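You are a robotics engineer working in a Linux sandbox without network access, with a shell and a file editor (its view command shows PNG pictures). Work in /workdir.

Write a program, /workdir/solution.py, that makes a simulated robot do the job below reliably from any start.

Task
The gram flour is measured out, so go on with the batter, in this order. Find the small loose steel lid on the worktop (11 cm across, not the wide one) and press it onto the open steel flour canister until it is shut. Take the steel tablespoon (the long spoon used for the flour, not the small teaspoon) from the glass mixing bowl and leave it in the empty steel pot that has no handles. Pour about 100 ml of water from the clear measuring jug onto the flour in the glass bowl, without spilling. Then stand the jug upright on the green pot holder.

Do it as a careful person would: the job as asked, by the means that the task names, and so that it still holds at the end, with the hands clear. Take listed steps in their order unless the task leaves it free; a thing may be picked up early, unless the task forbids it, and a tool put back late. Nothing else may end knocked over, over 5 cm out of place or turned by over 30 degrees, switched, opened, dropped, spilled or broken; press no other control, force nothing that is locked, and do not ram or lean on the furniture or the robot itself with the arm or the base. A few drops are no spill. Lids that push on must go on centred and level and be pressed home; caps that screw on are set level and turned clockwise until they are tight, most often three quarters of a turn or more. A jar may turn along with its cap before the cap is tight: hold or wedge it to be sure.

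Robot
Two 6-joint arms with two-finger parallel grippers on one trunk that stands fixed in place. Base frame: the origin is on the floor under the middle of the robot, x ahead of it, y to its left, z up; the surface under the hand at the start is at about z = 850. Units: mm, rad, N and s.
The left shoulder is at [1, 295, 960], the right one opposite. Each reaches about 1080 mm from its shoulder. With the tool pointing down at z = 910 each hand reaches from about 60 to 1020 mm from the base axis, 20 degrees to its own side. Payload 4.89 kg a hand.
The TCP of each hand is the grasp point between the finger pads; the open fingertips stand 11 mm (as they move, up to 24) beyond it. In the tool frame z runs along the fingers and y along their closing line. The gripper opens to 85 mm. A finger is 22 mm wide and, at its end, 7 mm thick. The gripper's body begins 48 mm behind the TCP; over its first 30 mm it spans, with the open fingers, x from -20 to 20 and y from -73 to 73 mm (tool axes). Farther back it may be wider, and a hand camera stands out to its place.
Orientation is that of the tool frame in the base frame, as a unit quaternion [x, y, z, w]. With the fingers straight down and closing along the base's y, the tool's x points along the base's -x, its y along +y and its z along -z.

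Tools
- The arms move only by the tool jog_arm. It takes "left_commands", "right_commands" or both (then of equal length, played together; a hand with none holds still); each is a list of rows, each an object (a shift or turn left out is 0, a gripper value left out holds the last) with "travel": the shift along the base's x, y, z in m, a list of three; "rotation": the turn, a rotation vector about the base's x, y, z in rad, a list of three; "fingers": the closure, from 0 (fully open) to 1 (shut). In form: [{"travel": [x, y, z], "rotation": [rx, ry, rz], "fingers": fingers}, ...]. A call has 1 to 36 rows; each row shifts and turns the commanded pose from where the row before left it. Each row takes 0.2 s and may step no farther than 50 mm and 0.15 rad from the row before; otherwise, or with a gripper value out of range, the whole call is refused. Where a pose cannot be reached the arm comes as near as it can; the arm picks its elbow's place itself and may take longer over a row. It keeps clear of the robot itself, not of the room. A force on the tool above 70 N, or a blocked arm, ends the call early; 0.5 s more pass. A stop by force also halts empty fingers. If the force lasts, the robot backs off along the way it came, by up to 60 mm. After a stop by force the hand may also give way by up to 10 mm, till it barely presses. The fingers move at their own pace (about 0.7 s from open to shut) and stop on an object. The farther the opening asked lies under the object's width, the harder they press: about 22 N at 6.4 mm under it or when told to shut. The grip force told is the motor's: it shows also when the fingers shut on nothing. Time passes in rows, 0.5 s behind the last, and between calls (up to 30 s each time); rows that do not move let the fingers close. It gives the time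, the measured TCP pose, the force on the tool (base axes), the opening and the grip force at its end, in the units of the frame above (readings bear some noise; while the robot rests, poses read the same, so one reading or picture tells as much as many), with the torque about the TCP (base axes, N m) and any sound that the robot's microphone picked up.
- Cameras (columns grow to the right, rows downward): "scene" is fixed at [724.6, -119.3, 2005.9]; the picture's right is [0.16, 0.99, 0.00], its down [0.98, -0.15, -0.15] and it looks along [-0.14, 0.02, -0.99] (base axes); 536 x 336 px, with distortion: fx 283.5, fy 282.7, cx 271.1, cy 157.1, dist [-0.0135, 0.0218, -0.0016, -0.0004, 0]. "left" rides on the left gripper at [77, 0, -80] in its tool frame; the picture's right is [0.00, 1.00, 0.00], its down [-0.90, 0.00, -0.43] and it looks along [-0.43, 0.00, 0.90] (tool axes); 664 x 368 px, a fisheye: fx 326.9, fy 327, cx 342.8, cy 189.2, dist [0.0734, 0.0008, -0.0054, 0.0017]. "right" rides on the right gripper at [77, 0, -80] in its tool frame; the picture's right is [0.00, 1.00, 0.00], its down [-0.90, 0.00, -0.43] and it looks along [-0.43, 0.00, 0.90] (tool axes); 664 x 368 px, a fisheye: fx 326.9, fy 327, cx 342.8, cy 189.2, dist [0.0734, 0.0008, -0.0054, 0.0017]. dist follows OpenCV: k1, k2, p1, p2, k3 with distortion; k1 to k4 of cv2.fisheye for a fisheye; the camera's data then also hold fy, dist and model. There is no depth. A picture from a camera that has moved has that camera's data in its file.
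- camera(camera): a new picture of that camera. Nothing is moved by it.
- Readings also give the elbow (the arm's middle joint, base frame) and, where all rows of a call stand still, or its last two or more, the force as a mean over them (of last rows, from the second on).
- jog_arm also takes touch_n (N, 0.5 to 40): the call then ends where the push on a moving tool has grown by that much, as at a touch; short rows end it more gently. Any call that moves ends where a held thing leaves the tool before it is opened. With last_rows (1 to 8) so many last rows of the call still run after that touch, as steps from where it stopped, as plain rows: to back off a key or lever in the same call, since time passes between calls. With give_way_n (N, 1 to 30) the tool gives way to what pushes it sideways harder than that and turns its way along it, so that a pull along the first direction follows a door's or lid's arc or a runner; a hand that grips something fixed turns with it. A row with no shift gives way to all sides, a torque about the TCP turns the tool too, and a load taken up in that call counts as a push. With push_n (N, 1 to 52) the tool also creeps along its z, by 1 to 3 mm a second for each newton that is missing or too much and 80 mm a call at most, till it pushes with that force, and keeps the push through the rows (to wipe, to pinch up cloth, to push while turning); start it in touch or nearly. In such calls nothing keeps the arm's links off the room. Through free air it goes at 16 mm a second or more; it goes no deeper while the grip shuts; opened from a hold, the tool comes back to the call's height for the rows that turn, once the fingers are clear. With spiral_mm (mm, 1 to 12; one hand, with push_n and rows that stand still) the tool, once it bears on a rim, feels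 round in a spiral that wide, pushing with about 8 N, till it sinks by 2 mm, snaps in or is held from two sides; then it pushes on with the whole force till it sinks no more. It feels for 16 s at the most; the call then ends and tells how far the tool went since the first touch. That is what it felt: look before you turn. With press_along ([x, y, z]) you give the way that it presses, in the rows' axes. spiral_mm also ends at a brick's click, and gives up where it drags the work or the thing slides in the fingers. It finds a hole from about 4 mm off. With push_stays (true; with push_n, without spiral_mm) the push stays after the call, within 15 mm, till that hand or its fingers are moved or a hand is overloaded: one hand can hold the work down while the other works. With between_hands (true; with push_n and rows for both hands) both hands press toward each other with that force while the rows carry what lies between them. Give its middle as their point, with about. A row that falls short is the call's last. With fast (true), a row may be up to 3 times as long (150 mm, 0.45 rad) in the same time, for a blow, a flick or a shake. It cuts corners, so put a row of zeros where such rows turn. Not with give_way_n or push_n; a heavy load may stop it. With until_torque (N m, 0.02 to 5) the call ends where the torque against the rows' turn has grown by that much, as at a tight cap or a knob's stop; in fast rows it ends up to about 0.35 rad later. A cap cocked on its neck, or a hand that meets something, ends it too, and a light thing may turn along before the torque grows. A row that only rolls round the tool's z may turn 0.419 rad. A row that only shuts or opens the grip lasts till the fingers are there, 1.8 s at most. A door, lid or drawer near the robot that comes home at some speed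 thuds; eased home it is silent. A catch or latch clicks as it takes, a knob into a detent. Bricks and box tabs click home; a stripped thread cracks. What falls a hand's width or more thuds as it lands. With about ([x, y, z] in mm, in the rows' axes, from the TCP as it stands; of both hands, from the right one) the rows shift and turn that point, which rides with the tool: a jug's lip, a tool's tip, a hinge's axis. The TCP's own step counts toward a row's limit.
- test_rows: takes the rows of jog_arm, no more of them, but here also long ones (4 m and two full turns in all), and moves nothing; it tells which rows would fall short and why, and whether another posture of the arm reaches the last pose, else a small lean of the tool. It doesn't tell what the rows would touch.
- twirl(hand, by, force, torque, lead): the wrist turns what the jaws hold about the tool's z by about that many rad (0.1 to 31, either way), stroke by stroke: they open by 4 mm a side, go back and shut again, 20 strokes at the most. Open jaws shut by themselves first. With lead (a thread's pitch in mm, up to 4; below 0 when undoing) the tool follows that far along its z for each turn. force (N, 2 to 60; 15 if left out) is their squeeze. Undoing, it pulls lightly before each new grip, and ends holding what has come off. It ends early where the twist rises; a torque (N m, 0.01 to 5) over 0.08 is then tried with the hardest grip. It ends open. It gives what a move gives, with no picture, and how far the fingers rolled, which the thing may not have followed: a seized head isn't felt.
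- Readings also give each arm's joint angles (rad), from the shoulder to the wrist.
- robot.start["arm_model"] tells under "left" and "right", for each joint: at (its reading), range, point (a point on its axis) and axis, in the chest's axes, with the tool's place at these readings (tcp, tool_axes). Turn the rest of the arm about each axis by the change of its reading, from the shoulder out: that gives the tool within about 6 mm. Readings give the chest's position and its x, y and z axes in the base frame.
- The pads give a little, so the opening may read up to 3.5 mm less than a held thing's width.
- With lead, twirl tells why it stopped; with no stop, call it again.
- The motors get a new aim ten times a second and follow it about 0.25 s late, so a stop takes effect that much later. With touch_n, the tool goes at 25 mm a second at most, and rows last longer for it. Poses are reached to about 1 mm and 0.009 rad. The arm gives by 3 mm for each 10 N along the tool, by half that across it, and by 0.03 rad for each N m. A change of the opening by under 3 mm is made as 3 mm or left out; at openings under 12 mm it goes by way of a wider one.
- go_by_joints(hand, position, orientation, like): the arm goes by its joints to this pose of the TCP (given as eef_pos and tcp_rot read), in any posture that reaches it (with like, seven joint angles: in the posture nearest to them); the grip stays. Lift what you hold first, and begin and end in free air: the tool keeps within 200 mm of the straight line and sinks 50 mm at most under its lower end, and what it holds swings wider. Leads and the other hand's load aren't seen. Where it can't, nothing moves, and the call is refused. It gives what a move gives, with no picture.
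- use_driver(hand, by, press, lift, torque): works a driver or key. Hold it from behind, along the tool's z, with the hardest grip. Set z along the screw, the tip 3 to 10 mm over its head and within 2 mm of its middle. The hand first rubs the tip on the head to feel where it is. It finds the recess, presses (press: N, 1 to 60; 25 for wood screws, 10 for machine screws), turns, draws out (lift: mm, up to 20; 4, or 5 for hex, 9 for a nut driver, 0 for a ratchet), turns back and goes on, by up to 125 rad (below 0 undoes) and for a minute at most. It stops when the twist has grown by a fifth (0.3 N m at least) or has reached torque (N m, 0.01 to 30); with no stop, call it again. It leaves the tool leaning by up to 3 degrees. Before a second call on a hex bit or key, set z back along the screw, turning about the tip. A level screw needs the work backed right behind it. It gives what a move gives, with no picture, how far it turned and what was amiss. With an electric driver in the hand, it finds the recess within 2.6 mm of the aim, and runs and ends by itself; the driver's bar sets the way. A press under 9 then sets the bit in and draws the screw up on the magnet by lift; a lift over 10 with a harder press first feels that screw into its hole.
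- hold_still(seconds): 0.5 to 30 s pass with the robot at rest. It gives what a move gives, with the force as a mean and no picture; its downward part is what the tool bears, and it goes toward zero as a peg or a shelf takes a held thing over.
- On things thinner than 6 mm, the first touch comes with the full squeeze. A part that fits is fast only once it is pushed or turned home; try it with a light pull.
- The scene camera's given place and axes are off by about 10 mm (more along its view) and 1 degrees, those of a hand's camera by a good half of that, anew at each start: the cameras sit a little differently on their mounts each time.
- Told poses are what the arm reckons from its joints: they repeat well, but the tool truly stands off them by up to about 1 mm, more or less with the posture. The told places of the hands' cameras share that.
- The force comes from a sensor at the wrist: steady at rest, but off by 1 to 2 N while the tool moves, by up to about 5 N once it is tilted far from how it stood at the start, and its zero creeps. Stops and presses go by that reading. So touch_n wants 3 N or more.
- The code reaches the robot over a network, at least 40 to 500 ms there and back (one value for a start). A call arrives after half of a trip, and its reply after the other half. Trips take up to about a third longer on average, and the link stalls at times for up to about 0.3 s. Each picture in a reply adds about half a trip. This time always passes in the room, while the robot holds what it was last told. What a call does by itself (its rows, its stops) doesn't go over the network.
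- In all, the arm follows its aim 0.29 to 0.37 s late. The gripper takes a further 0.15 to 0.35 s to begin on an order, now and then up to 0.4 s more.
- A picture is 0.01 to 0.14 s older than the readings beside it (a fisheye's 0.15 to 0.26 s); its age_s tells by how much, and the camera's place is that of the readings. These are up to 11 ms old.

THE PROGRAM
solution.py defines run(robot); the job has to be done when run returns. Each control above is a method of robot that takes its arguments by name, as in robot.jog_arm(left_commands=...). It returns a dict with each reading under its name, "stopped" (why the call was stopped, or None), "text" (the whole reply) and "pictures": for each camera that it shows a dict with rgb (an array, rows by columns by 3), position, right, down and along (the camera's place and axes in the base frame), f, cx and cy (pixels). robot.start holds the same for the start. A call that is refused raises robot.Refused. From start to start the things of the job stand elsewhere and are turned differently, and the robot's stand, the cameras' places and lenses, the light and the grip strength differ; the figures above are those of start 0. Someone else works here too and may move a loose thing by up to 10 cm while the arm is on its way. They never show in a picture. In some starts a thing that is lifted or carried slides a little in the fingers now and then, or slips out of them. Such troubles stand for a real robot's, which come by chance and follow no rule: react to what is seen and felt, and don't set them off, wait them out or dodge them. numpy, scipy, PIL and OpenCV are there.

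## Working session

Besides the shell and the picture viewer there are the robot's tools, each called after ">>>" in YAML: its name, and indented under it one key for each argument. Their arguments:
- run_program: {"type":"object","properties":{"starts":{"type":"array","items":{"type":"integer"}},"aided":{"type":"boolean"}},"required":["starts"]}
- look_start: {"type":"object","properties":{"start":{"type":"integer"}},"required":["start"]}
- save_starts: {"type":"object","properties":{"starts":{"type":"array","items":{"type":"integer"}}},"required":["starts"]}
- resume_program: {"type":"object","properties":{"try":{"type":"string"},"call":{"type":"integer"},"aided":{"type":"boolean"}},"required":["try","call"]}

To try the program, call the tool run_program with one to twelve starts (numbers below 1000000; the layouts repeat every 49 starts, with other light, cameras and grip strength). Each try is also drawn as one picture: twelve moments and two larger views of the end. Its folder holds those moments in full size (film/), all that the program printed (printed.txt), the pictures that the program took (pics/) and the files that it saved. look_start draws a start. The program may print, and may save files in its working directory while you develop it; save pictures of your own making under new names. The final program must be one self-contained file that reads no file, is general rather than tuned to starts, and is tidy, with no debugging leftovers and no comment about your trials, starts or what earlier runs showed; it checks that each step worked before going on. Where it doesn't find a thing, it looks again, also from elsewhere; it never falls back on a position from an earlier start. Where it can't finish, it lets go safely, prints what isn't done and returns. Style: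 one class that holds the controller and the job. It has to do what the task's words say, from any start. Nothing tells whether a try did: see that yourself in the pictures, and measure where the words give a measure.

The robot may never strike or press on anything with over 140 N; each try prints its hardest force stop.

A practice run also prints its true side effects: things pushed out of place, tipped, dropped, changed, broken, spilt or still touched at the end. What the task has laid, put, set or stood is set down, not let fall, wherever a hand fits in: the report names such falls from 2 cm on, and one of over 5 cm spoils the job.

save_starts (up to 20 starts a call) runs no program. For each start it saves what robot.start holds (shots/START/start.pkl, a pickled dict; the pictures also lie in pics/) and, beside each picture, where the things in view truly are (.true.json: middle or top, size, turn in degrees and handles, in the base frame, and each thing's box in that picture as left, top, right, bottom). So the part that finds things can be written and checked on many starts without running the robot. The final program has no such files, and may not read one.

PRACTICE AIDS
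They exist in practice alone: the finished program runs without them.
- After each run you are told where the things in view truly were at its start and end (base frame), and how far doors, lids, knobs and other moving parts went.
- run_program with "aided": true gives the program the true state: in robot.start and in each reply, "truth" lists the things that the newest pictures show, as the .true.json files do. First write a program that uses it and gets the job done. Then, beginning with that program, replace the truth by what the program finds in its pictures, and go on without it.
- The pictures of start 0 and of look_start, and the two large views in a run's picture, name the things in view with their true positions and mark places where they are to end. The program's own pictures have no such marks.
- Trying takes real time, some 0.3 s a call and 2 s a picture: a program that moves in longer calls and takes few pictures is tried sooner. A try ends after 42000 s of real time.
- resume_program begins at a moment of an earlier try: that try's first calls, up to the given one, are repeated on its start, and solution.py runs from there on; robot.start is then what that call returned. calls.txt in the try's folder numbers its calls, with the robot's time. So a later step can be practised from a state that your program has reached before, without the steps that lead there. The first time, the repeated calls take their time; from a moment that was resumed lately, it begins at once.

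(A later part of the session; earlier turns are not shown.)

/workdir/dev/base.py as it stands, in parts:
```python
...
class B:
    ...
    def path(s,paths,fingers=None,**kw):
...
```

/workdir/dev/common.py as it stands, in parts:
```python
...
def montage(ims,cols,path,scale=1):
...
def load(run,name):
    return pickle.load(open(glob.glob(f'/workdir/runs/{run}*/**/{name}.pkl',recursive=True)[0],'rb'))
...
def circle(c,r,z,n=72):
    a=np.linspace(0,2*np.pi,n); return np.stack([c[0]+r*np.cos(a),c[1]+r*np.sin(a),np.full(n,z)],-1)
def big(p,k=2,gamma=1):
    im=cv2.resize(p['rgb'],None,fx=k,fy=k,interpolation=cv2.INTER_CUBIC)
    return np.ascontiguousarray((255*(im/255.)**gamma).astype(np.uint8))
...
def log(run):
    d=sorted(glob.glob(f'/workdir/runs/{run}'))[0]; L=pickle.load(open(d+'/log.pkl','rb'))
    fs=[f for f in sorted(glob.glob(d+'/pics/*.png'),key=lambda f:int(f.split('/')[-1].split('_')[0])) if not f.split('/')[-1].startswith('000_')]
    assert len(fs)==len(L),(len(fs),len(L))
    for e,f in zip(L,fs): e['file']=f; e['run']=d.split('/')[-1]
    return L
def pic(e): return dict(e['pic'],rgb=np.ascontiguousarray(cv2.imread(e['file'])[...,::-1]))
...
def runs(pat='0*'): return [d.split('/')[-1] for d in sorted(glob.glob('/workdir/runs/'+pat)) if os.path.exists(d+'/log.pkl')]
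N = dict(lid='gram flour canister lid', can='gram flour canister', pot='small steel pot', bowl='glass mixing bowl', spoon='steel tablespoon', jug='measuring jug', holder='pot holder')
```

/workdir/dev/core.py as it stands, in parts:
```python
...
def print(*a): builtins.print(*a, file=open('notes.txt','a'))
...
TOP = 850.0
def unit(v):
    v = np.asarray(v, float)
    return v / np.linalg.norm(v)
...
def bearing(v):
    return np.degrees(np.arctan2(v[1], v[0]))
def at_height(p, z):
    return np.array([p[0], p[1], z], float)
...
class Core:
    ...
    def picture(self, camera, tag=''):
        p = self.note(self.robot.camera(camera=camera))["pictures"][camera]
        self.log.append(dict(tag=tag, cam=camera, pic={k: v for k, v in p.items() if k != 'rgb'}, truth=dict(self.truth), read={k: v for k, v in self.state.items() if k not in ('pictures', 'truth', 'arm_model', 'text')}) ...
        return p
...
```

View /workdir/viz/a.png

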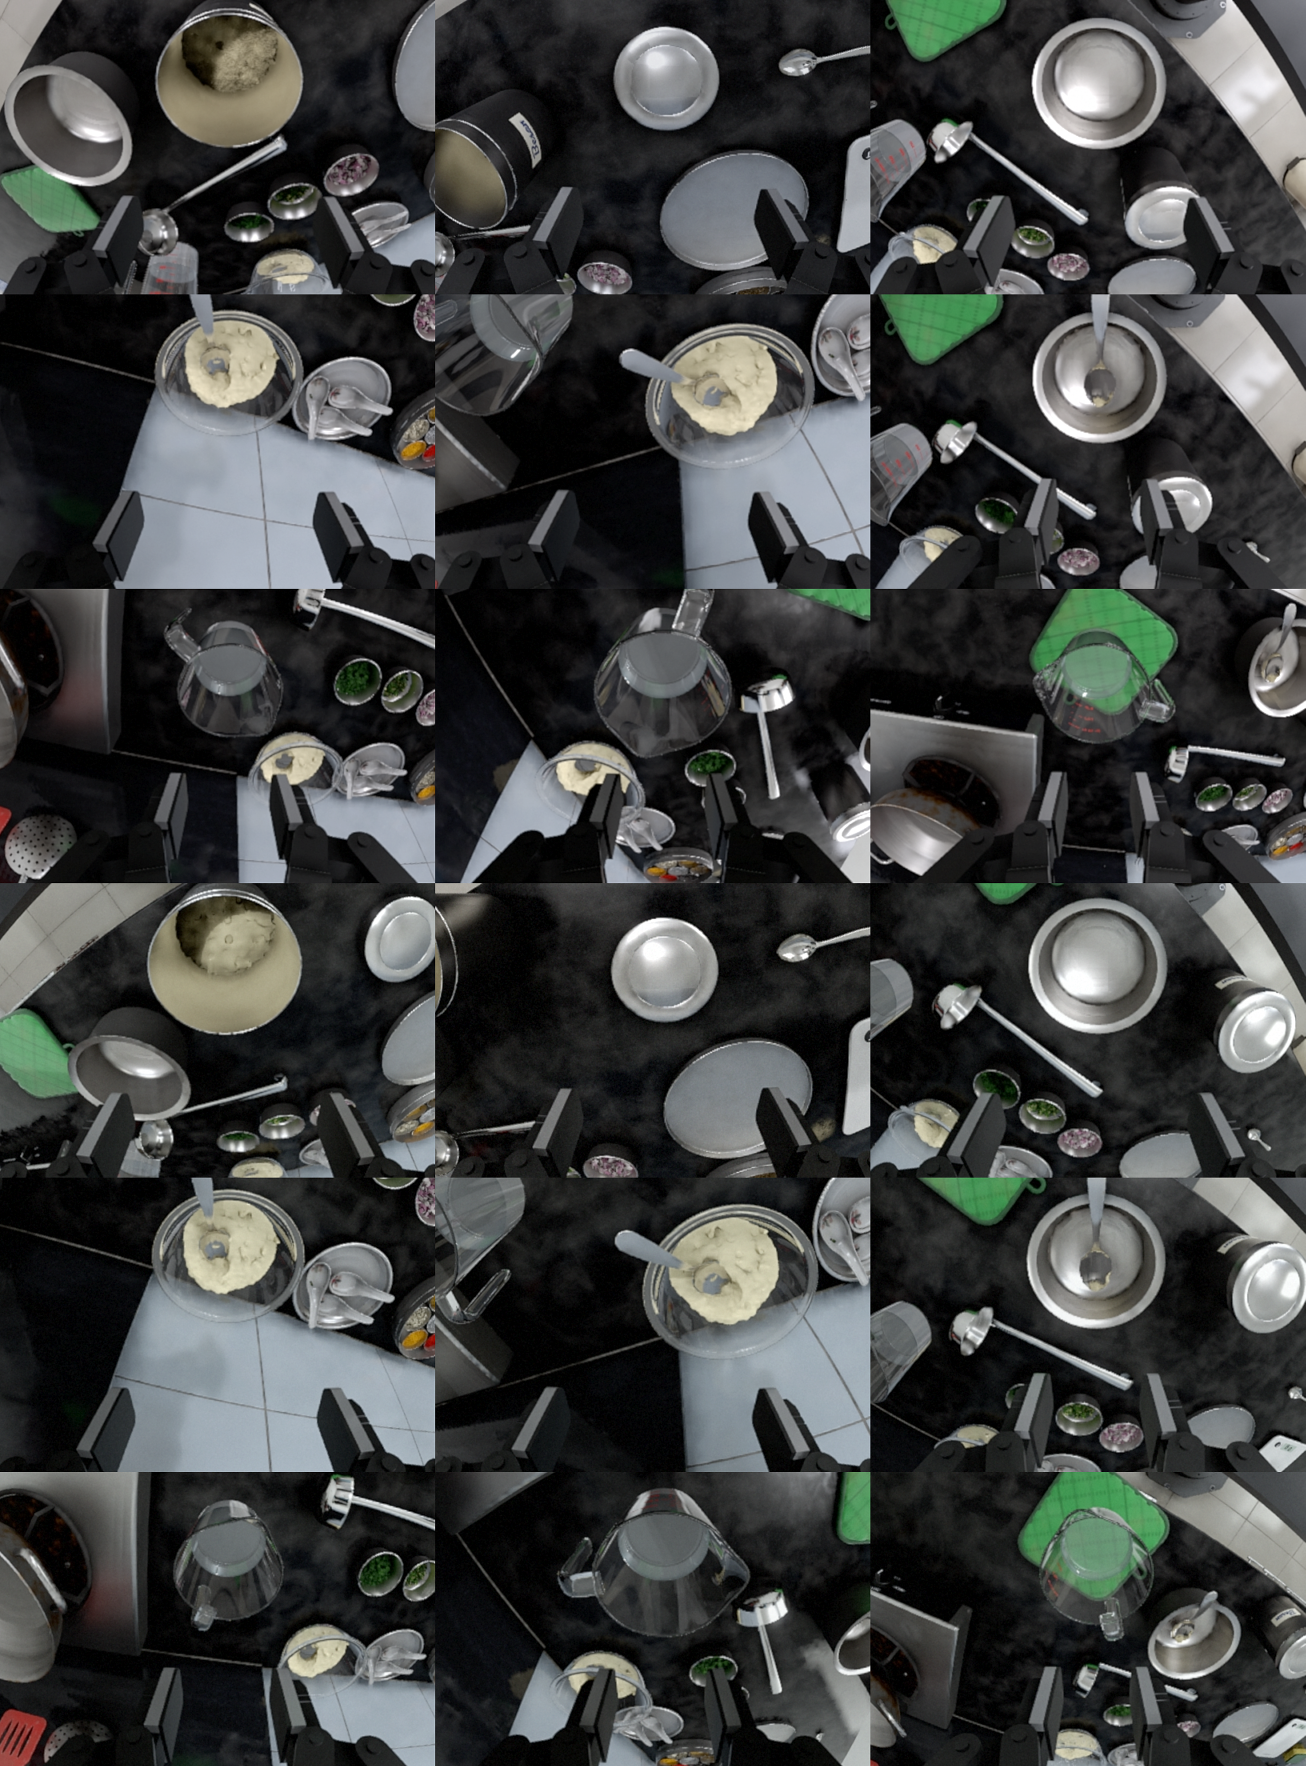

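```bash
cd /workdir/dev; cat > vis.py <<'E'
import numpy as np, cv2
from scipy.optimize import least_squares
from scipy.ndimage import gaussian_filter1d
from scipy.spatial.transform import Rotation
from core import unit, heading, bearing, at_height, turned, X, Y, Z, TOP

def make_view(picture, mount=None):
    """A picture with its camera's pose and the colour and edge maps that the finders use."""
    rgb = cv2.GaussianBlur(picture["rgb"].astype(np.float32), (0, 0), 0.6)
    red, green, blue = np.moveaxis(rgb, 2, 0)
    grey = rgb.mean(2)
    grey *= 1 / np.clip(np.percentile(grey, 98), 130, 255)
    value = rgb.max(2) + 30
    view = dict(picture, grey=grey, axes=np.column_stack([picture[k] for k in ("right", "down", "along")]),
                bright=np.clip((grey - 0.2) / 0.35, 0, 1),
                pale=np.clip(1 - np.abs(np.log(np.maximum(grey, 0.01) / 0.4)) / 0.8, 0, 1) * np.clip(1.5 - 8 * np.ptp(rgb, axis=2) / value, 0, 1),
                yellow=np.clip((np.minimum(red, green) - blue) / value / 0.2, 0, 1),
                green=np.clip((green - np.maximum(red, blue)) / value / 0.15, 0, 1),
                red=np.clip((red - np.maximum(green, blue)) / value / 0.25, 0, 1))
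    return view if mount is None else remounted(view, mount)

def remounted(view, mount):
    axes = view["axes"]
    return dict(view, position=view["position"] + axes @ mount[:3], axes=axes @ Rotation.from_rotvec(np.radians(mount[3:])).as_matrix())

def project(view, points):
    x, y, z = np.moveaxis((points - view["position"]) @ view["axes"], -1, 0)
    k = view["dist"]
    if view["model"] == "fisheye":
        r = np.hypot(x, y) + 1e-9
        angle = np.arctan2(r, z)
        scale = angle * np.polyval([*k[::-1], 1], angle ** 2) / r
        u, v = x * scale, y * scale
    else:
        x, y = x / z, y / z
        r2 = x * x + y * y
        scale = np.polyval([k[4], k[1], k[0], 1], r2)
        u = x * scale + 2 * k[2] * x * y + k[3] * (r2 + 2 * x * x)
        v = y * scale + 2 * k[3] * x * y + k[2] * (r2 + 2 * y * y)
    return np.stack([view["f"] * u + view["cx"], view["fy"] * v + view["cy"]], -1)

def pick(image, pixels):
    pixels = pixels.astype(np.float32)
    return cv2.remap(image, pixels[..., 0], pixels[..., 1], cv2.INTER_LINEAR, borderMode=cv2.BORDER_REPLICATE)

def inside(view, pixels):
    height, width = view["grey"].shape
    return (pixels[..., 0] > 1) & (pixels[..., 0] < width - 2) & (pixels[..., 1] > 1) & (pixels[..., 1] < height - 2)

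def term_maps(view, terms, centre, half, res):
    pad = int(max(t[3] for t in terms) / res) + 3
    g = np.arange(-int(half / res) - pad, int(half / res) + pad + 1) * res
    gx, gy = np.meshgrid(centre[0] + g, centre[1] + g, indexing="ij")
    k = np.arange(-pad, pad + 1) * res
    kx, ky = np.meshgrid(k, k, indexing="ij")
    radius = np.hypot(kx, ky) + 1e-9
    planes, maps = {}, []
    for feature, z, inner, outer, _ in terms:
        if z not in planes:
            planes[z] = project(view, np.dstack([gx, gy, np.full_like(gx, z)]))
        pixels = planes[z]
        seen = inside(view, pixels).astype(np.float32)
        kernel = np.clip(np.minimum(radius - inner, outer - radius) / res + 1, 0, 1)
        kernel /= kernel.sum()
        if feature == "edge":
            dx, dy = np.gradient(cv2.GaussianBlur(pick(view["grey"], pixels), (0, 0), 0.7))
            gain = seen / (dx * dx + dy * dy + 0.012 ** 2)
            m = (cv2.filter2D((dx * dx - dy * dy) * gain, -1, kernel * (kx * kx - ky * ky) / radius ** 2)
                 + cv2.filter2D(2 * dx * dy * gain, -1, kernel * 2 * kx * ky / radius ** 2))
        else:
            m = cv2.filter2D(pick(view[feature], pixels) * seen, -1, kernel)
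        maps.append((m / np.maximum(cv2.filter2D(seen, -1, kernel), 0.7))[pad:-pad, pad:-pad])
    return np.array(maps), gx[pad:-pad, pad:-pad], gy[pad:-pad, pad:-pad]
E
cat > t1.py <<'E'
from common import *
import vis, sys
from scipy.ndimage import maximum_filter
T=dict(
 lid=[('edge',865,54,56,1),('edge',867,34,36,.3),('bright',866,0,52,1),('bright',866,61,72,-1),('yellow',866,0,52,-1)],
 pot=[('edge',938,77,79,1),('edge',938,68,70,.5),('bright',938,71,77,1),('bright',938,84,92,-.5),('yellow',938,0,75,-1),('green',938,0,75,-1)],
 can=[('edge',975,51,53,1),('yellow',975,0,48,1),('yellow',975,57,66,-.5),('bright',975,0,48,-.3),('green',975,0,48,-1),('red',975,0,48,-1)],
 bowl=[('edge',931,88,92,1),('yellow',885,25,55,1),('bright',885,0,55,1),('bright',885,70,85,-.5)],
 jug=[('edge',995,58,61,1),('edge',895,47,52,1),('pale',895,0,42,1),('bright',895,0,42,-.5),('bright',895,58,80,-1),('pale',895,75,95,-1)],
 holder=[('green',862,0,85,1),('green',862,125,140,-1),('bright',862,0,85,0)])
def tru(e,n):
    t=e['truth'].get(N[n])
    if not t: return None
    c=np.array(t['centre'][:2],float)
    if n=='jug': a=np.radians(t['yaw']); c=c-13*np.array([np.cos(a),np.sin(a)])
    return c
def cases(kind,n):
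    for r in runs():
        L=log(r)
        if kind=='scene':
            e=L[0]; e=dict(e,truth=L[2]['truth']); yield r,pic(e),tru(e,n),np.array([700,0]),520,3.,45
        else:
            for e in L:
                if e['tag'] in dict(lid=['lid'],pot=['pot','potspoon'],can=['calib'],bowl=['bowl','spoon','bowlend'],jug=['jug','jug2'],holder=['holder'])[n]: yield r+e['tag'],pic(e),tru(e,n),tru(e,n),170,1.25,25
if __name__=='__main__':
  for kind in sys.argv[1].split(','):
    for n in sys.argv[2].split(','):
        w=np.array([t[4] for t in T[n]]); good=[]; bad=[]; G=[]; B=[]; who=[]; err=[]
        for r,p,c,mid,half,res,tol in cases(kind,n):
            if c is None: continue
            M,gx,gy=vis.term_maps(vis.make_view(p),T[n],mid,half,res); S=np.tensordot(w,M,1); d=np.hypot(gx-c[0],gy-c[1])
            i=np.unravel_index(np.where(d<tol,S,-9).argmax(),S.shape); j=np.unravel_index(np.where(np.hypot(gx-gx[i],gy-gy[i])>70,S,-9).argmax(),S.shape)
            good.append(S[i]); bad.append(S[j]); G.append(M[:,i[0],i[1]]); B.append(M[:,j[0],j[1]]); who.append((r[4:],int(gx[j]),int(gy[j]))); err.append(d[i])
        good,bad=np.array(good),np.array(bad); k=(good-bad).argmin()
        print(kind,n,len(good),'good %.2f..%.2f bad max %.2f margin %.2f'%(good.min(),good.max(),bad.max(),(good-bad).min()),who[k],'err max %.0f'%max(err)); print('    G',np.min(G,0),np.mean(G,0),'B',B[k])
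E
time python3 t1.py scene,hand lid,pot,can,bowl,jug,holder
```

```text
scene lid 14 good 1.97..2.18 bad max 1.63 margin 0.49 ('start1', 406, 24) err max 32
    G [ 1.   0.4  1.   0.  -0. ] [1.  0.6 1.  0.  0. ] B [0.8 0.7 1.  0.3 0.2]
scene pot 15 good 1.67..2.24 bad max 1.80 margin 0.16 ('start8', 979, 129) err max 26
    G [ 0.8  0.7  0.8  0.   0.  -0. ] [0.9 0.8 0.9 0.2 0.1 0. ] B [0.9 0.5 0.8 0.1 0.  0. ]
scene can 15 good 1.04..1.34 bad max 0.73 margin 0.38 ('start6', 454, 267) err max 29
    G [ 0.6  0.8  0.   0.2 -0.   0.1] [0.7 0.9 0.1 0.4 0.  0.3] B [1.  0.1 0.2 1.  0.  0. ]
scene bowl 15 good 2.08..2.49 bad max 1.57 margin 0.68 ('start9', 739, 321) err max 26
    G [0.7 0.5 1.  0.3] [0.8 0.7 1.  0.4] B [0.8 0.  1.  0.8]
scene jug 15 good 1.13..1.63 bad max 1.07 margin 0.20 ('start9', 775, 147) err max 26
    G [0.2 0.3 0.4 0.3 0.1 0. ] [0.5 0.5 0.7 0.4 0.1 0.1] B [0.1 0.7 0.5 0.6 0.  0. ]
scene holder 15 good 0.96..1.00 bad max 0.46 margin 0.50 ('start12', 370, -201) err max 40
    G [1.  0.  0.4] [1.  0.  0.6] B [0.7 0.2 0.3]
hand lid 15 good 1.68..2.12 bad max 0.75 margin 0.93 ('start7lid', 638, 340) err max 9
    G [ 0.5  0.3  1.  -0.   0. ] [0.9 0.5 1.  0.  0.1] B [ 0.3  0.   1.   0.5 -0. ]
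hand pot 30 good 1.32..2.36 bad max 0.77 margin 0.87 ('start6potspoon', 326, 2) err max 10
    G [ 0.6  0.4  0.7  0.   0.  -0. ] [0.9 0.7 0.9 0.1 0.2 0. ] B [0.2 0.  0.5 0.3 0.1 0. ]
hand can 120 good 0.74..1.51 bad max 0.77 margin 0.21 ('start7calib', 437, 7) err max 11
    G [ 0.4  0.7  0.   0.3 -0.   0.1] [0.8 0.9 0.1 0.7 0.  0.3] B [0.9 0.  0.  0.5 0.  0.1]
hand bowl 60 good 1.66..2.35 bad max 1.17 margin 0.85 ('start9spoon', 1087, -98) err max 20
    G [0.3 0.4 0.9 0.3] [0.6 0.8 1.  0.5] B [0.1 0.2 0.9 0.6]
hand jug 75 good 0.25..1.38 bad max 0.60 margin 0.02 ('start18jug', 641, -53) err max 12
    G [0.3 0.1 0.3 0.5 0.  0. ] [0.5 0.4 0.7 0.7 0.1 0.1] B [0.3 0.1 0.  0.  0.1 0. ]
hand holder 30 good 0.19..1.00 bad max 0.56 margin -0.35 ('start1holder', 413, -221) err max 25
    G [0.2 0.  0.2] [0.8 0.  0.6] B [0.6 0.  0.4]
real	0m50.428s
user	0m57.772s
sys	0m1.313s
```

```bash
cd /workdir/dev; cat >> vis.py <<'E'

def ring(centre, radius, z, first=0.0, last=356.0):
    angles = np.radians(np.linspace(first, last, int((last - first) / 4) + 1))
    return np.column_stack([centre[0] + radius * np.cos(angles), centre[1] + radius * np.sin(angles), np.full_like(angles, z)])

def trace(view, curve, reach):
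    """The strongest edges within reach pixels of a curve: their pixels, the curve's normals and their clearness."""
    pixels = project(view, curve)
    tangent = np.gradient(pixels, axis=0)
    normal = tangent[:, ::-1] * [1, -1] / (np.linalg.norm(tangent, axis=1, keepdims=True) + 1e-9)
    offsets = np.arange(-reach - 3, reach + 3.01, 0.25)
    strip = pixels[:, None] + offsets[:, None] * normal[:, None]
    along = normal[:, None, ::-1] * [1, -1]
    profile = np.mean([pick(view["grey"], strip + s * along) for s in (-1.5, 0, 1.5)], axis=0)
    energy = gaussian_filter1d(np.abs(np.gradient(profile, 0.25, axis=1)), 4.5, axis=1)[:, 12:-12]
    offsets = offsets[12:-12]
    best = (energy * (1 - 0.3 * (offsets / reach) ** 2)).argmax(1)
    strength = energy[np.arange(len(best)), best]
    clear = strength ** 2 / (strength ** 2 + 0.012 ** 2) * inside(view, pixels) * (np.abs(offsets[best]) < reach)
    return pixels + offsets[best, None] * normal, normal, clear

def fit_edges(model, guess, spread, reaches=(6, 4, 2.5, 2.5)):
    """Fits model(parameters) -> [(view, curve), ...] to the pictures' edges.

    Gives the parameters and the share of the curves that lies on an edge."""
    guess = np.asarray(guess, float)
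    values = guess
    for reach in reaches:
        found, normal, clear = (np.concatenate(a) for a in zip(*[trace(v, c, reach) for v, c in model(values)]))
        def gaps(x):
            return ((np.concatenate([project(v, c) for v, c in model(x)]) - found) * normal).sum(1)
        values = least_squares(lambda x: np.r_[gaps(x) * clear, 0.3 * (x - guess) / spread], values,
                               loss="cauchy", f_scale=reach / 4, x_scale=spread, max_nfev=12).x
    return values, np.mean(clear * (np.abs(gaps(values)) < 1.2))

def candidates(view, terms, centre, half, res, count=1):
    maps, gx, gy = term_maps(view, terms, centre, half, res)
    score = np.tensordot([t[4] for t in terms], maps, 1)
    found = []
    for _ in range(count):
        i = np.unravel_index(score.argmax(), score.shape)
        found.append((score[i], np.array([gx[i], gy[i], TOP])))
        score[np.hypot(gx - gx[i], gy - gy[i]) < 80] = -9
    return found
E
cat > t2.py <<'E'
from common import *
from vis import *
from t1 import T,tru
import pickle,sys
def calib(views,c0,r=51.5,z=975):
    free=[]
    for v in views:
        c=candidates(v,T['can'],c0,120,1.25)[0][1]
        x,q=fit_edges(lambda x:[(v,ring(x,r,x[2]))],[c[0],c[1],z],np.array([5,5,8.]),(8,5,3,2.5)); free.append((x,q))
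    def res(m): return np.concatenate([remounted(v,m[:6])['position']+remounted(v,m[:6])['axes']@(v['axes'].T@(x-v['position']))-[m[6],m[7],z] for v,(x,q) in zip(views,free)]+[m[:3]/6*.4,m[3:6]/.6*.4])
    s=least_squares(res,np.r_[np.zeros(6),c0]); m=s.x
    m,q=fit_edges(lambda m:[(remounted(v,m[:6]),ring(m[6:],r,z)) for v in views],m,np.array([2,2,2,.3,.3,.3,2,2]),(3,2.5))
    return m,q,np.abs(s.fun[:-6]).max(),min(q for x,q in free),s.x
if __name__=='__main__':
  M={}; E=[]
  for r in runs():
    L=log(r)
    for h in ('left','right'):
        es=[e for e in L if e['tag']=='calib' and e['cam']==h][:4]; c=tru(es[0],'can')
        m,q,worst,q0,m0=calib([make_view(pic(e)) for e in es],c); M[r,h]=m[:6]
        out=''
        for e in L:
            if e['cam']==h and e['tag']=='lidhigh':
                v=make_view(pic(e),m[:6]); t=tru(e,'can'); x,qq=fit_edges(lambda x:[(v,ring(x,51.5,975))],t+[1,-1],np.array([5,5.])); out+=' high %s %.2f'%(np.round(x-t,1),qq)
        print(r[4:],h[0],np.round(m[:6],1),'err',np.round(m[6:]-c,1),'q %.2f %.2f res %.1f'%(q,q0,worst),out)
  pickle.dump(M,open('mounts.pkl','wb'))
E
time python3 t2.py
```

```text
start0 l [ 0.4 -6.4  7.8 -0.2 -0.2  0.6] err [-0.5  1.6] q 0.87 0.82 res 2.4  high [-1.7  2.2] 0.93
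start0 r [ 3.1  1.2 14.4 -0.9  0.1  0.4] err [0.8 1. ] q 0.79 0.73 res 3.3  high [2.8 1.7] 0.87
start1 l [ 1.1  4.8  7.  -0.1 -0.5  0.6] err [-0.1  1.3] q 0.84 0.75 res 1.9  high [-0.8  1.7] 0.89
start1 r [ 4.9 -2.3  6.2 -0.2  0.3 -0.4] err [0.3 0.5] q 0.91 0.86 res 2.8  high [0.8 0.9] 0.99
start2 l [ 4.2 -1.7 -5.7 -0.2  0.4  1. ] err [ 0.5 -1.2] q 0.89 0.85 res 2.8  high [ 1.3 -0.3] 0.94
start2 r [-1.4  2.6  5.8 -0.7 -0.1  0.7] err [-0.8 -0.8] q 0.83 0.79 res 3.4  high [-1.6 -2.5] 0.89
start11 l [-0.2 -6.3  9.4 -0.5 -0.   0.6] err [ 1.8 -0.4] q 0.88 0.79 res 3.4  high [ 2.7 -0.1] 0.93
start11 r [-5.5 -3.7 -4.   0.4  0.   0.3] err [ 0.3 -0.9] q 0.86 0.83 res 2.7  high [-0.7 -1.6] 0.96
start12 l [-5.3 -4.1 -1.3 -0.6  0.4  0.6] err [1.1 1.1] q 0.90 0.81 res 2.7  high [0.7 1.8] 0.91
start12 r [ 1.1 -5.   4.  -0.5  0.1 -1.6] err [ 0.8 -1.4] q 0.92 0.88 res 0.5  high [-1. -3.] 0.95
start14 l [ 1.7 -1.1 -2.4  0.5 -0.3  0.3] err [-1.   1.3] q 0.85 0.79 res 2.9  high [-1.3  2.4] 0.83
start14 r [ 4.7 -5.1 -4.3 -0.2 -0.1 -0. ] err [1.3 0.9] q 0.93 0.90 res 3.0  high [2.5 0.9] 0.91
start15 l [-6.9 -3.4  0.2 -0.4 -0.2  1.8] err [ 0.6 -1.8] q 0.93 0.81 res 2.4  high [ 0.4 -0.5] 0.93
start15 r [ 4.6  0.3  4.4  0.  -0.2 -0.2] err [-1.  -1.4] q 0.88 0.88 res 4.0  high [-2.1 -1.3] 0.99
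start16 l [-2.4 -1.7  7.9 -0.7 -0.2  0.9] err [ 2.6 -0.7] q 0.85 0.75 res 3.3  high [ 2.3 -0.1] 0.89
start16 r [ 1.9  1.9  0.3 -0.8 -0.  -0.2] err [-0.1 -0.8] q 0.89 0.77 res 3.0  high [ 0.1 -1.4] 0.99
start17 l [-0.7 -1.7  2.5 -0.3  0.2 -0.2] err [ 1.5 -1. ] q 0.87 0.86 res 3.3  high [-0.2 -0.2] 0.90
start17 r [ 3.8 -1.  -1.  -0.4 -0.1  0.5] err [-0.4 -1.5] q 0.90 0.87 res 3.8  high [ 0.9 -2.9] 0.91
start18 l [-5.   0.4  4.3 -0.6 -0.3  0. ] err [ 0.3 -2.1] q 0.90 0.83 res 2.7  high [ 0.9 -1.7] 0.96
start18 r [-1.2 -1.6  8.7 -0.4  0.1 -0.2] err [-0.8 -1. ] q 0.88 0.80 res 3.3  high [-2.  -1.2] 0.92
start5 l [-1.9  4.7  3.8  0.  -0.4  1.4] err [ 0.7 -0.9] q 0.87 0.84 res 2.8  high [ 1.6 -0.3] 0.74
start5 r [-2.9  0.9 11.9 -0.1  0.4  0.2] err [-0.8 -1.2] q 0.82 0.80 res 4.0  high [-1.6 -2.9] 0.81
start6 l [-0.1  2.1 12.8 -0.1 -0.5  0.2] err [-1.5  0.7] q 0.81 0.71 res 3.2  high [-0.1  1.9] 0.78
start6 r [-4.   2.7 -7.8 -0.1 -0.4  3.1] err [-0.4  0.1] q 0.78 0.54 res 3.8  high [-0.2 -3.9] 0.83
start7 l [-4.   2.1 -4.6 -1.1 -0.3  0.4] err [ 1.3 -0. ] q 0.91 0.86 res 2.7  high [1.6 1.4] 0.80
start7 r [ 0.2 -1.  -4.8 -0.3 -0.6 -0.1] err [ 0.4 -0.9] q 0.92 0.90 res 3.2  high [-0.2 -2.1] 0.88
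start8 l [-4.3 -0.1 -0.6 -0.8  0.5  0.2] err [-0.   1.5] q 0.87 0.77 res 3.2  high [0.  2.3] 0.87
start8 r [ 4.  -2.4  7.4  0.3  0.2  0.5] err [0.5 0.3] q 0.85 0.90 res 4.0  high [ 1.4 -0.5] 0.95
start9 l [ 1.2 -0.3  4.2 -0.4 -0.5  0.4] err [-1.  1.] q 0.89 0.83 res 3.2  high [-0.2  2.5] 0.83
start9 r [ 4.7  0.3  2.6  0.4 -0.1 -0.1] err [-0.  1.] q 0.87 0.78 res 4.3  high [-1.   0.2] 0.93
real	0m17.466s
user	0m17.165s
sys	0m0.460s
```

```bash
cd /workdir/dev; cat > /tmp/a.py <<'E'
import sys; sys.path.insert(0,'/workdir/dev')
from common import *
import vis
from t1 import tru
M=pickle.load(open('/workdir/dev/mounts.pkl','rb')); ims=[]
for r,h in (('020_start6','right'),('020_start9','left')):
    L=log(r); es=[e for e in L if e['tag'] in('calib','lidhigh') and e['cam']==h]
    for e in es:
        v=vis.make_view(pic(e),M[r,h]); c=tru(e,'can')
        x,q=vis.fit_edges(lambda x:[(v,vis.ring(x,51.5,975))],c,np.array([5,5.]))
        a=np.radians(np.arange(0,360,1.)); rr=np.arange(44,60,.125)
        a=a+np.arctan2(*(v['position'][:2]-c)[::-1])-np.pi/2
        P=np.stack([x[0]+rr[:,None]*np.cos(a),x[1]+rr[:,None]*np.sin(a),np.full((len(rr),len(a)),975.)],-1)
        im=vis.pick(v['rgb'],vis.project(v,P)); im=(255*(im/255.)**.7).astype(np.uint8); im[60,::6]=(255,0,0); im[-1]=255; ims.append(cv2.resize(im,None,fx=1.7,fy=1))
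montage([ims[i//2+5*(i%2)] for i in range(10)],2,'/workdir/viz/a.png')
E
python3 /tmp/a.py
```

```text
(no output)
```

View /workdir/viz/a.png

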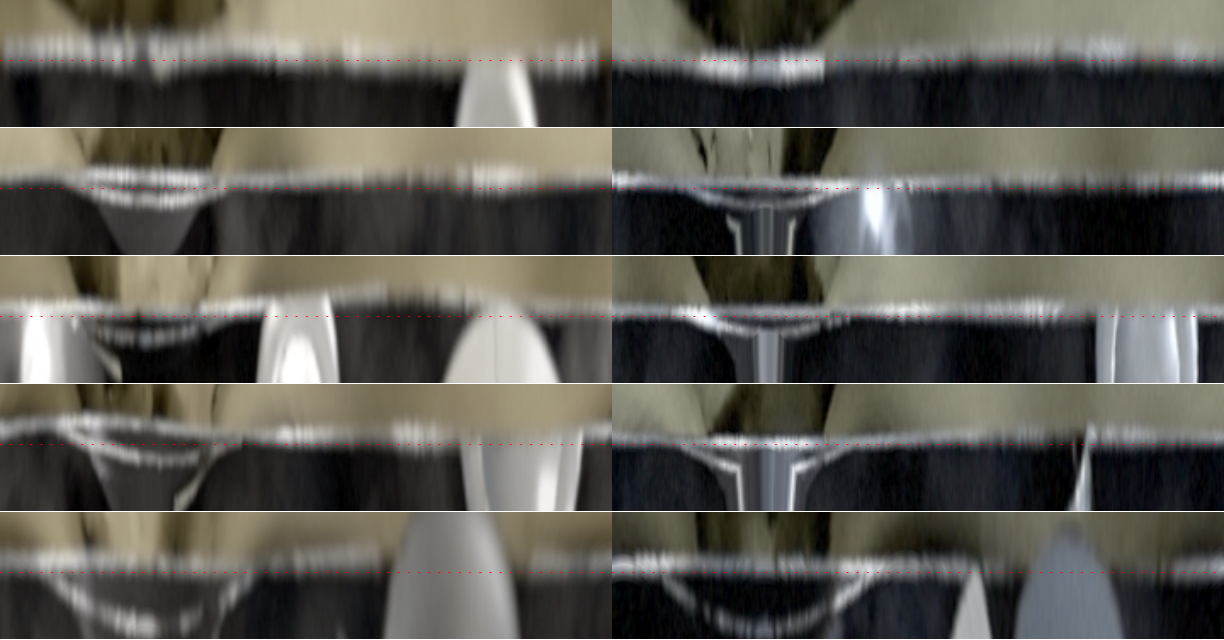

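```bash
cd /workdir/dev; python3 - <<'E'
s=open('vis.py').read()
a=s.index('def trace'); b=s.index('def candidates')
s=s[:a]+'''def trace(view, curve, reach, line):
    """The strongest edges (or thin bright lines) near a curve: their pixels, normals and clearness."""
    pixels = project(view, curve)
    tangent = np.gradient(pixels, axis=0)
    tangent /= np.linalg.norm(tangent, axis=1, keepdims=True) + 1e-9
    normal = tangent[:, ::-1] * [1, -1]
    offsets = np.arange(-reach - 4, reach + 4.01, 0.25)
    strip = pixels[:, None] + offsets[:, None] * normal[:, None]
    profile = np.mean([pick(view["blue" if line else "grey"], strip + s * tangent[:, None]) for s in (-1.5, 0, 1.5)], axis=0)
    if line:
        profile = gaussian_filter1d(profile, 2, axis=1)
        lift = profile[:, 16:-16] - np.maximum(profile[:, 6:-26], profile[:, 26:-6])
        energy = np.maximum(0.5 * lift + 0.25 * (2 * profile[:, 16:-16] - profile[:, 6:-26] - profile[:, 26:-6]), 0) / 3
    else:
        energy = gaussian_filter1d(np.abs(np.gradient(profile, 0.25, axis=1)), 4.5, axis=1)[:, 16:-16]
    offsets = offsets[16:-16]
    best = (energy * (1 - 0.3 * (offsets / reach) ** 2)).argmax(1)
    strength = energy[np.arange(len(best)), best]
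    clear = strength ** 2 / (strength ** 2 + 0.012 ** 2) * inside(view, pixels) * (np.abs(offsets[best]) < reach)
    return pixels + offsets[best, None] * normal, normal, clear

def fit_edges(model, guess, spread, reaches=(6, 4, 2.5, 2.5), line=False):
    """Fits model(parameters) -> [(view, curve), ...] to the pictures' edges.

    Gives the parameters and the share of the curves that lies on an edge."""
    guess, spread = np.asarray(guess, float), np.asarray(spread, float)
    values = guess
    for reach in reaches:
        found, normal, clear = (np.concatenate(a) for a in zip(*[trace(v, c, reach, line) for v, c in model(values)]))
        def gaps(x):
            return ((np.concatenate([project(v, c) for v, c in model(x)]) - found) * normal).sum(1)
        values = least_squares(lambda x: np.r_[gaps(x) * clear, (x - guess) / spread], values,
                               loss="cauchy", f_scale=reach / 4, x_scale=spread, max_nfev=12).x
    return values, np.mean(clear * (np.abs(gaps(values)) < 1.2))

'''+s[b:]
s=s.replace('''    grey *= 1 / np.clip(np.percentile(grey, 98), 130, 255)
''','''    white = np.clip(np.percentile(grey, 98), 130, 255)
    grey /= white
''').replace("grey=grey, axes","grey=grey, blue=picture['rgb'][..., 2].astype(np.float32) / white, axes")
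open('vis.py','w').write(s)
E
cat > t2.py <<'E'
from common import *
from vis import *
from t1 import T,tru
import pickle,sys
RR=float(sys.argv[1]) if len(sys.argv)>1 and __name__=='__main__' else 50.8; ZZ=float(sys.argv[2]) if len(sys.argv)>2 and __name__=='__main__' else 975
def calib(views,c0,r=RR,z=ZZ):
    free=[]
    for v in views:
        c=candidates(v,T['can'],c0,120,1.25)[0][1]
        x,q=fit_edges(lambda x:[(v,ring(x,r,x[2]))],[c[0],c[1],z],np.array([5,5,8.]),(8,5,3,2.5),True); free.append((x,q))
    def res(m): return np.concatenate([(remounted(v,m[:6])['position']+remounted(v,m[:6])['axes']@(v['axes'].T@(x-v['position']))-[m[6],m[7],z]) for v,(x,q) in zip(views,free)]+[m[:3]/6,m[3:6]/.6])
    s=least_squares(res,np.r_[np.zeros(6),c0]); m=s.x
    m,q=fit_edges(lambda m:[(remounted(v,m[:6]),ring(m[6:],r,z)) for v in views],m,np.array([2,2,2,.2,.2,.2,2,2]),(3,2.5),True)
    return m,q,np.abs(s.fun[:-6]).max(),min(q for x,q in free),s.fun[:-6]
if __name__=='__main__':
  M={}; E=[]; H=[]; F=[]
  for r in runs():
    L=log(r); hi={}
    for h in ('left','right'):
        es=[e for e in L if e['tag']=='calib' and e['cam']==h][:4]; c=tru(es[0],'can')
        m,q,worst,q0,f=calib([make_view(pic(e)) for e in es],c); M[r,h]=m[:6]; F.append(f)
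        for e in L:
            if e['cam']==h and e['tag']=='lidhigh':
                v=make_view(pic(e),m[:6]); t=tru(e,'can'); x,qq=fit_edges(lambda x:[(v,ring(x,RR,ZZ))],t+[1,-1],np.array([5,5.]),line=True); a=(v['position'][:2]-t); a/=np.linalg.norm(a); hi[h]=x-t; H.append([(x-t)@a,np.cross(a,x-t),qq])
        E.append([*m[:6],*(m[6:]-c),q,q0,worst])
    H[-1]+=list((hi['left']+hi['right'])/2); H[-2]+=[np.nan]*2
  E=np.array(E); H=np.array(H); print('mean',E.mean(0)); print('std ',E.std(0)); print('min q',E[:,8:10].min(0),'worst',E[:,-1].max()); print('high',np.nanmean(H,0),np.nanstd(H,0),H[:,2].min()); print(np.mean(F,0),np.std(F,0))
  pickle.dump(M,open('mounts.pkl','wb'))
E
for r in 50.4 51.2 50.8; do python3 t2.py $r 2>&1 | grep -v -i 'deprec\|np.cross'; done
```

```text
mean [-0.1 -1.3  3.8 -0.5 -0.   0.1  0.1 -0.1  0.9  0.8  0.8]
std  [3.3 3.  5.9 0.3 0.3 0.3 0.9 1.1 0.1 0.1 0.5]
min q [0.7 0.5] worst 2.835076575582093
high [ 1.5 -0.   0.8  0.2 -0.1] [1.  1.3 0.1 0.5 1.3] 0.5925130844116211
[-0.4 -0.1  0.6  0.1 -0.1 -0.3  0.   0.1  0.2  0.2  0.1 -0.3] [0.3 0.3 0.5 0.2 0.2 0.4 0.2 0.2 0.6 0.2 0.3 0.2]
mean [-0.  -0.7  1.  -0.5 -0.   0.2  0.1 -0.1  0.9  0.8  1. ]
std  [3.3 3.1 6.  0.3 0.3 0.4 0.9 1.1 0.1 0.1 0.6]
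min q [0.7 0.4] worst 3.3273604989301475
high [ 0.3 -0.   0.8  0.2 -0.1] [1.  1.3 0.1 0.5 1.3] 0.5886322855949402
[-0.1 -0.  -0.9  0.1  0.   0.   0.1  0.   0.6 -0.   0.   0.3] [0.3 0.2 0.6 0.1 0.2 0.5 0.3 0.2 0.5 0.4 0.1 0.5]
mean [-0.  -1.   2.4 -0.5 -0.   0.2  0.1 -0.1  0.9  0.8  0.7]
std  [3.3 3.  5.9 0.3 0.3 0.3 0.9 1.1 0.1 0.1 0.5]
min q [0.7 0.5] worst 3.2333877286478128
high [ 0.9 -0.   0.8  0.2 -0.1] [1.  1.3 0.1 0.6 1.3] 0.5924701690673828
[-0.3 -0.1 -0.1  0.1 -0.1 -0.1  0.1  0.   0.4  0.1  0.1 -0. ] [0.3 0.3 0.5 0.2 0.2 0.4 0.2 0.2 0.7 0.2 0.3 0.2]
```

```bash
cd /workdir/dev
cat > /tmp/a.py <<'E'
import sys; sys.path.insert(0,'/workdir/dev')
from common import *
import vis
from t1 import tru
M=pickle.load(open('/workdir/dev/mounts.pkl','rb')); ims=[]
for r in ('020_start6','020_start9','020_start14'):
    L=log(r)
    for e in L:
        if (e['tag'],e['cam']) in (('lidlow','left'),('lidhigh','left'),('liddown','right')):
            v=vis.make_view(pic(e),M[r,e['cam']]); t=e['truth'][N['lid']]; c=np.array(t['centre']); z=c[2]-9
            im=big(v,2,0.8)
            for rr,zz,col in((56,0,(255,0,0)),(35,15,(0,255,0)),(55,14,(0,128,255))):
                for u,w in vis.project(v,vis.ring(c,rr,z+zz)[::3]): cv2.circle(im,(int(u*2+.5),int(w*2+.5)),1,col,-1)
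            ims.append(im[(340 if e['tag']=='lidlow' else 420):,440:930][:330])
montage(ims,3,'/workdir/viz/a.png')
E
python3 /tmp/a.py
```

```text
(no output)
```

View /workdir/viz/a.png

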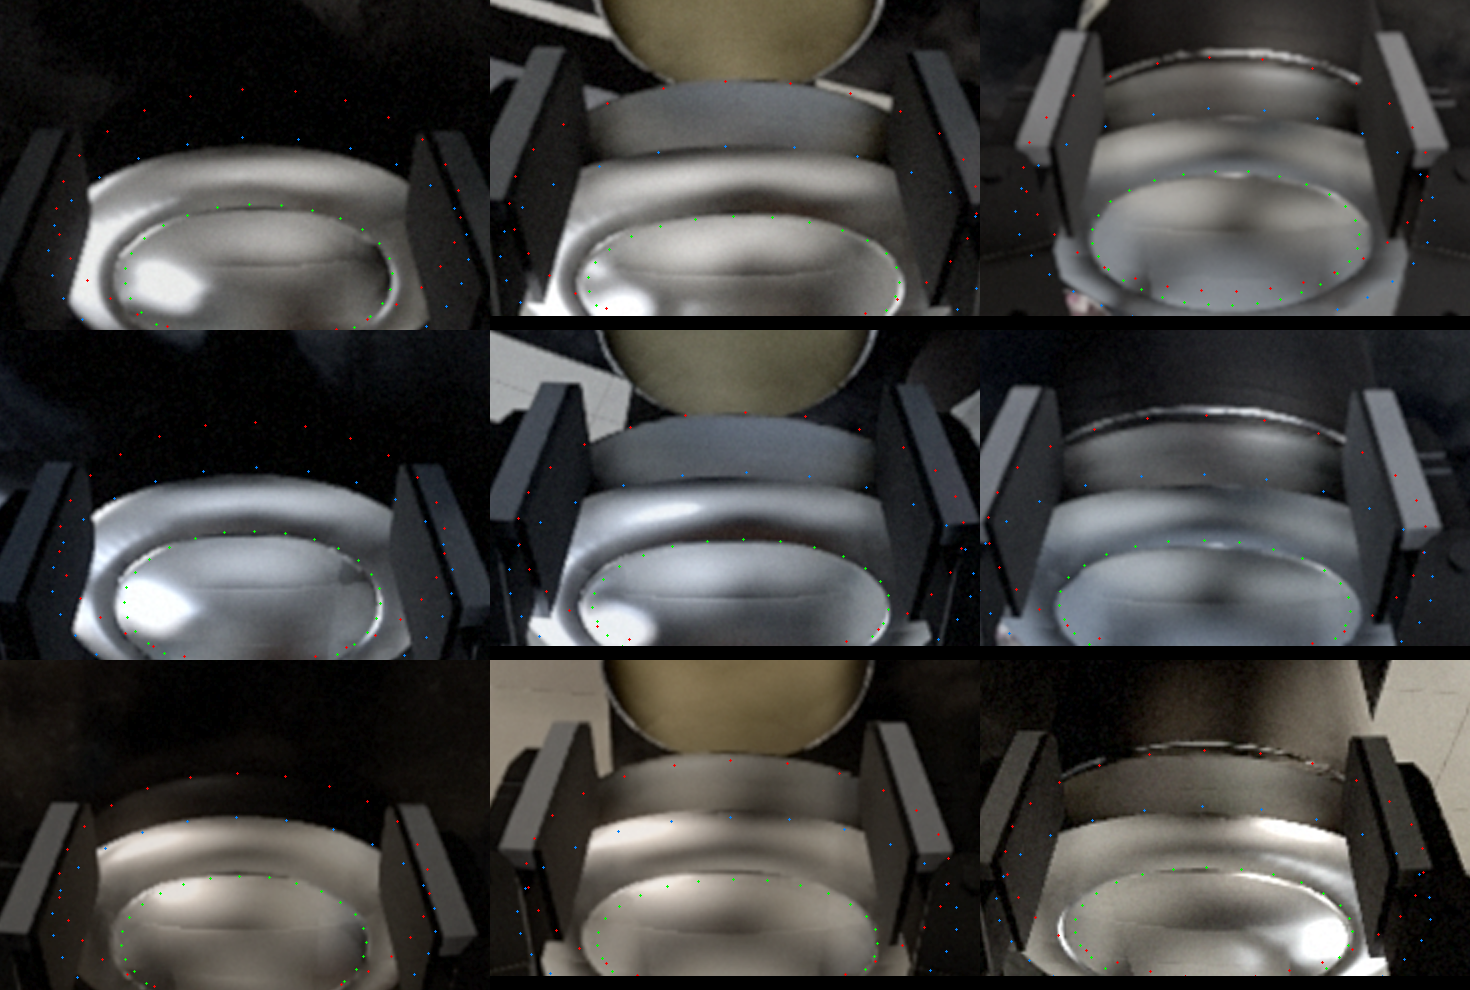

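```bash
cd /workdir/dev; cat > t3.py <<'E'
from common import *
from vis import *
from t1 import tru
M=pickle.load(open('mounts.pkl','rb'))
def lid_curves(v,c,tilt,G):
    side=bearing(v['position']-c); Q=Rotation.from_rotvec(np.radians([tilt[0],tilt[1],0])).as_matrix(); o=np.zeros(2)
    return [(v,c+k@Q.T) for k in (ring(o,G[0],G[1],side-130,side+130),ring(o,G[2],G[3],side-26,side+26),ring(o,G[4],0,side-24,side+24))]
D=[]
for r in runs():
    L=log(r)
    for tag in ('lidheld','lidhigh','lidup','liddown'):
        es=[e for e in L if e['tag']==tag]; vs=[make_view(pic(e),M[r,e['cam']]) for e in es]; t=es[1]['truth'][N['lid']]; rd=es[0]['read']
        pl,pr=np.array(rd['left_eef_pos']),np.array(rd['right_eef_pos']); A=unit((pr-pl)*[1,1,0])
        D.append((r,tag,vs,np.array(t['centre'])-9*Z,t['tilt'],tru(es[1],'can'),(pl+pr)/2-23.4*Z,A,np.degrees(np.arcsin((pr-pl)[2]/122))))
def fit(d,G,free=False):
    r,tag,vs,c,tilt,can,guess,A,beta=d; t0=-np.cross(Z,A)[:2]*beta
    if free: return fit_edges(lambda x:sum([lid_curves(v,x[:3],x[3:5],[x[5],x[6],x[7],x[8],G[4]]) for v in vs],[]),np.r_[guess,t0,G[:4]],[3,3,3,3,3,2,2,2,2],(7,4,2.5,2.5))
    return fit_edges(lambda x:sum([lid_curves(dict(v,position=v['position']+s*x[5:]),x[:3],x[3:5],G) for v,s in zip(vs,(1,-1))],[]),np.r_[guess,t0,0,0,0],[4,4,4,4,4,.5,.5,.3],(7,4,2.5,2.5))
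G=[36.5,15,55,14.5,56]
ok=[d for d in D if 'start16' not in d[0]]
for it in range(2):
    F=np.array([np.r_[x[5:],x[2]-d[3][2],q] for d in ok if d[1]=='lidhigh' for x,q in [fit(d,G,True)]]); print(np.median(F,0),F.std(0)); G=list(np.median(F,0)[:4])+[56]
for tag in ('lidheld','lidhigh','lidup','liddown'):
    E=[]
    for d in D:
        if d[1]!=tag: continue
        x,q=fit(d,G); A=d[7]; B=np.cross(Z,A); e=x[:3]-d[3]; g=x[:3]-d[6]; row=[e@A,e@B,e[2],np.hypot(*x[3:5])-d[4],q,g@A,g@B,g[2],x[3:5]@A[:2]]
        if tag=='lidhigh':
            cs=[fit_edges(lambda y:[(v,ring(y,50.9,975,s-125,s+125))],d[5]+[1,-1],[5,5],line=True) for v in d[2] for s in [bearing(v['position']-c) for c in [x[:3]]]]
            cc=np.mean([c for c,q in cs],0); rel=at_height(cc-x[:2]-(d[5]-d[3][:2]),0); ab=at_height(cc-d[5],0); row+=[rel@A,rel@B,ab@A,ab@B,min(q for c,q in cs)]
        if 'start16' in d[0]: print('  16',tag,np.round(row[:9],1))
        else: E.append(row)
    E=np.array(E); print(tag,'mean',E.mean(0),'\n     std',E.std(0),'minq %.2f'%E[:,4].min(),'max',np.abs(E).max(0))
E
time python3 t3.py
```

```text
Traceback (most recent call last):
  File "/workdir/dev/t3.py", line 22, in <module>
    F=np.array([np.r_[x[5:],x[2]-d[3][2],q] for d in ok if d[1]=='lidhigh' for x,q in [fit(d,G,True)]]); print(np.median(F,0),F.std(0)); G=list(np.median(F,0)[:4])+[56]
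                                                                                       ~~~^^^^^^^^^^
  File "/workdir/dev/t3.py", line 17, in fit
    if free: return fit_edges(lambda x:sum([lid_curves(v,x[:3],x[3:5],[x[5],x[6],x[7],x[8],G[4]]) for v in vs],[]),np.r_[guess,t0,G[:4]],[3,3,3,3,3,2,2,2,2],(7,4,2.5,2.5))
                    ~~~~~~~~~^^^^^^^^^^^^^^^^^^^^^^^^^^^^^^^^^^^^^^^^^^^^^^^^^^^^^^^^^^^^^^^^^^^^^^^^^^^^^^^^^^^^^^^^^^^^^^^^^^^^^^^^^^^^^^^^^^^^^^^^^^^^^^^^^^^^^^^^^^^^^^
  File "/workdir/dev/vis.py", line 111, in fit_edges
    values = least_squares(lambda x: np.r_[gaps(x) * clear, (x - guess) / spread], values,
             ~~~~~~~~~~~~~^^^^^^^^^^^^^^^^^^^^^^^^^^^^^^^^^^^^^^^^^^^^^^^^^^^^^^^^^^^^^^^^
  File "/workdir/dev/vis.py", line 111, in <lambda>
    values = least_squares(lambda x: np.r_[gaps(x) * clear, (x - guess) / spread], values,
                                           ~~~~^^^
  File "/workdir/dev/vis.py", line 110, in gaps
    return ((np.concatenate([project(v, c) for v, c in model(x)]) - found) * normal).sum(1)
             ~~~~~~~~~~~~~~~~~~~~~~~~~~~~~~~~~~~~~~~~~~~~~~~~~~~~~^~~~~~~
ValueError: operands could not be broadcast together with shapes (184,2) (186,2) 

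real	0m5.798s
user	0m5.093s
sys	0m0.833s
```

```bash
cd /workdir/dev; sed -i 's|int((last - first) / 4) + 1|round((last - first) / 4) + 1|' vis.py; sed -i 's/side-26,side+26/side-28,side+28/; s/side-130,side+130/side-128,side+128/; s/s-125,s+125/s-124,s+124/' t3.py; time python3 t3.py 2>&1 | tail -20
```

```text
[36.7 15.9 55.2 15.3  0.1  0.7] [0.5 0.5 5.3 4.6 0.6 0.1]
[36.7 15.9 55.8 15.6  0.1  0.7] [0.5 0.5 6.5 5.8 0.6 0.1]
  16 lidheld [0.4 1.  9.4 4.5 0.4 0.6 0.9 0.6 3.5]
lidheld mean [ 0.3  0.8 -0.2  0.2  0.8  0.1  0.7 -0.2  0.1] 
     std [0.7 1.1 0.4 0.5 0.1 0.7 1.1 0.4 0.3] minq 0.65 max [1.4 2.6 0.9 0.9 0.9 1.3 2.7 1.2 0.7]
  16 lidhigh [ 172.8 -154.2  206.6 -155.2    0.2    4.1   -1.5    0.6    1.8]
lidhigh mean [-0.2  0.9 -0.3 -0.2  0.8  0.1  0.9 -1.   0.2  0.2 -0.4  0.   0.5  0.9] 
     std [0.8 1.1 0.4 0.5 0.  0.6 1.  0.9 0.3 0.6 0.5 0.9 1.  0.1] minq 0.69 max [2.  2.5 1.  1.1 0.9 1.2 2.3 2.8 0.8 1.4 2.  1.4 1.8 0.9]
  16 lidup [ 164.3 -148.8  118.3 -149.3    0.3    3.4    0.7    4.3    1.8]
lidup mean [ 0.6  0.7 -0.3 -0.2  0.8  1.9  0.9 -1.2  0.2] 
     std [0.9 1.1 0.4 0.4 0.1 0.7 1.  0.8 0.3] minq 0.69 max [1.8 2.2 1.  0.7 0.9 2.9 2.6 2.8 0.9]
  16 liddown [ 174.8 -149.6  104.1 -154.1    0.4    4.7   -0.3    7.3   -1.3]
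liddown mean [-0.2  0.7 -0.3  0.   0.8  0.   0.9 -1.3  0.1] 
     std [0.9 1.1 0.4 0.5 0.  0.6 0.9 1.  0.3] minq 0.64 max [1.8 2.6 1.  0.9 0.8 1.2 2.3 3.3 0.7]
real	0m13.356s
user	0m13.015s
sys	0m0.519s
```

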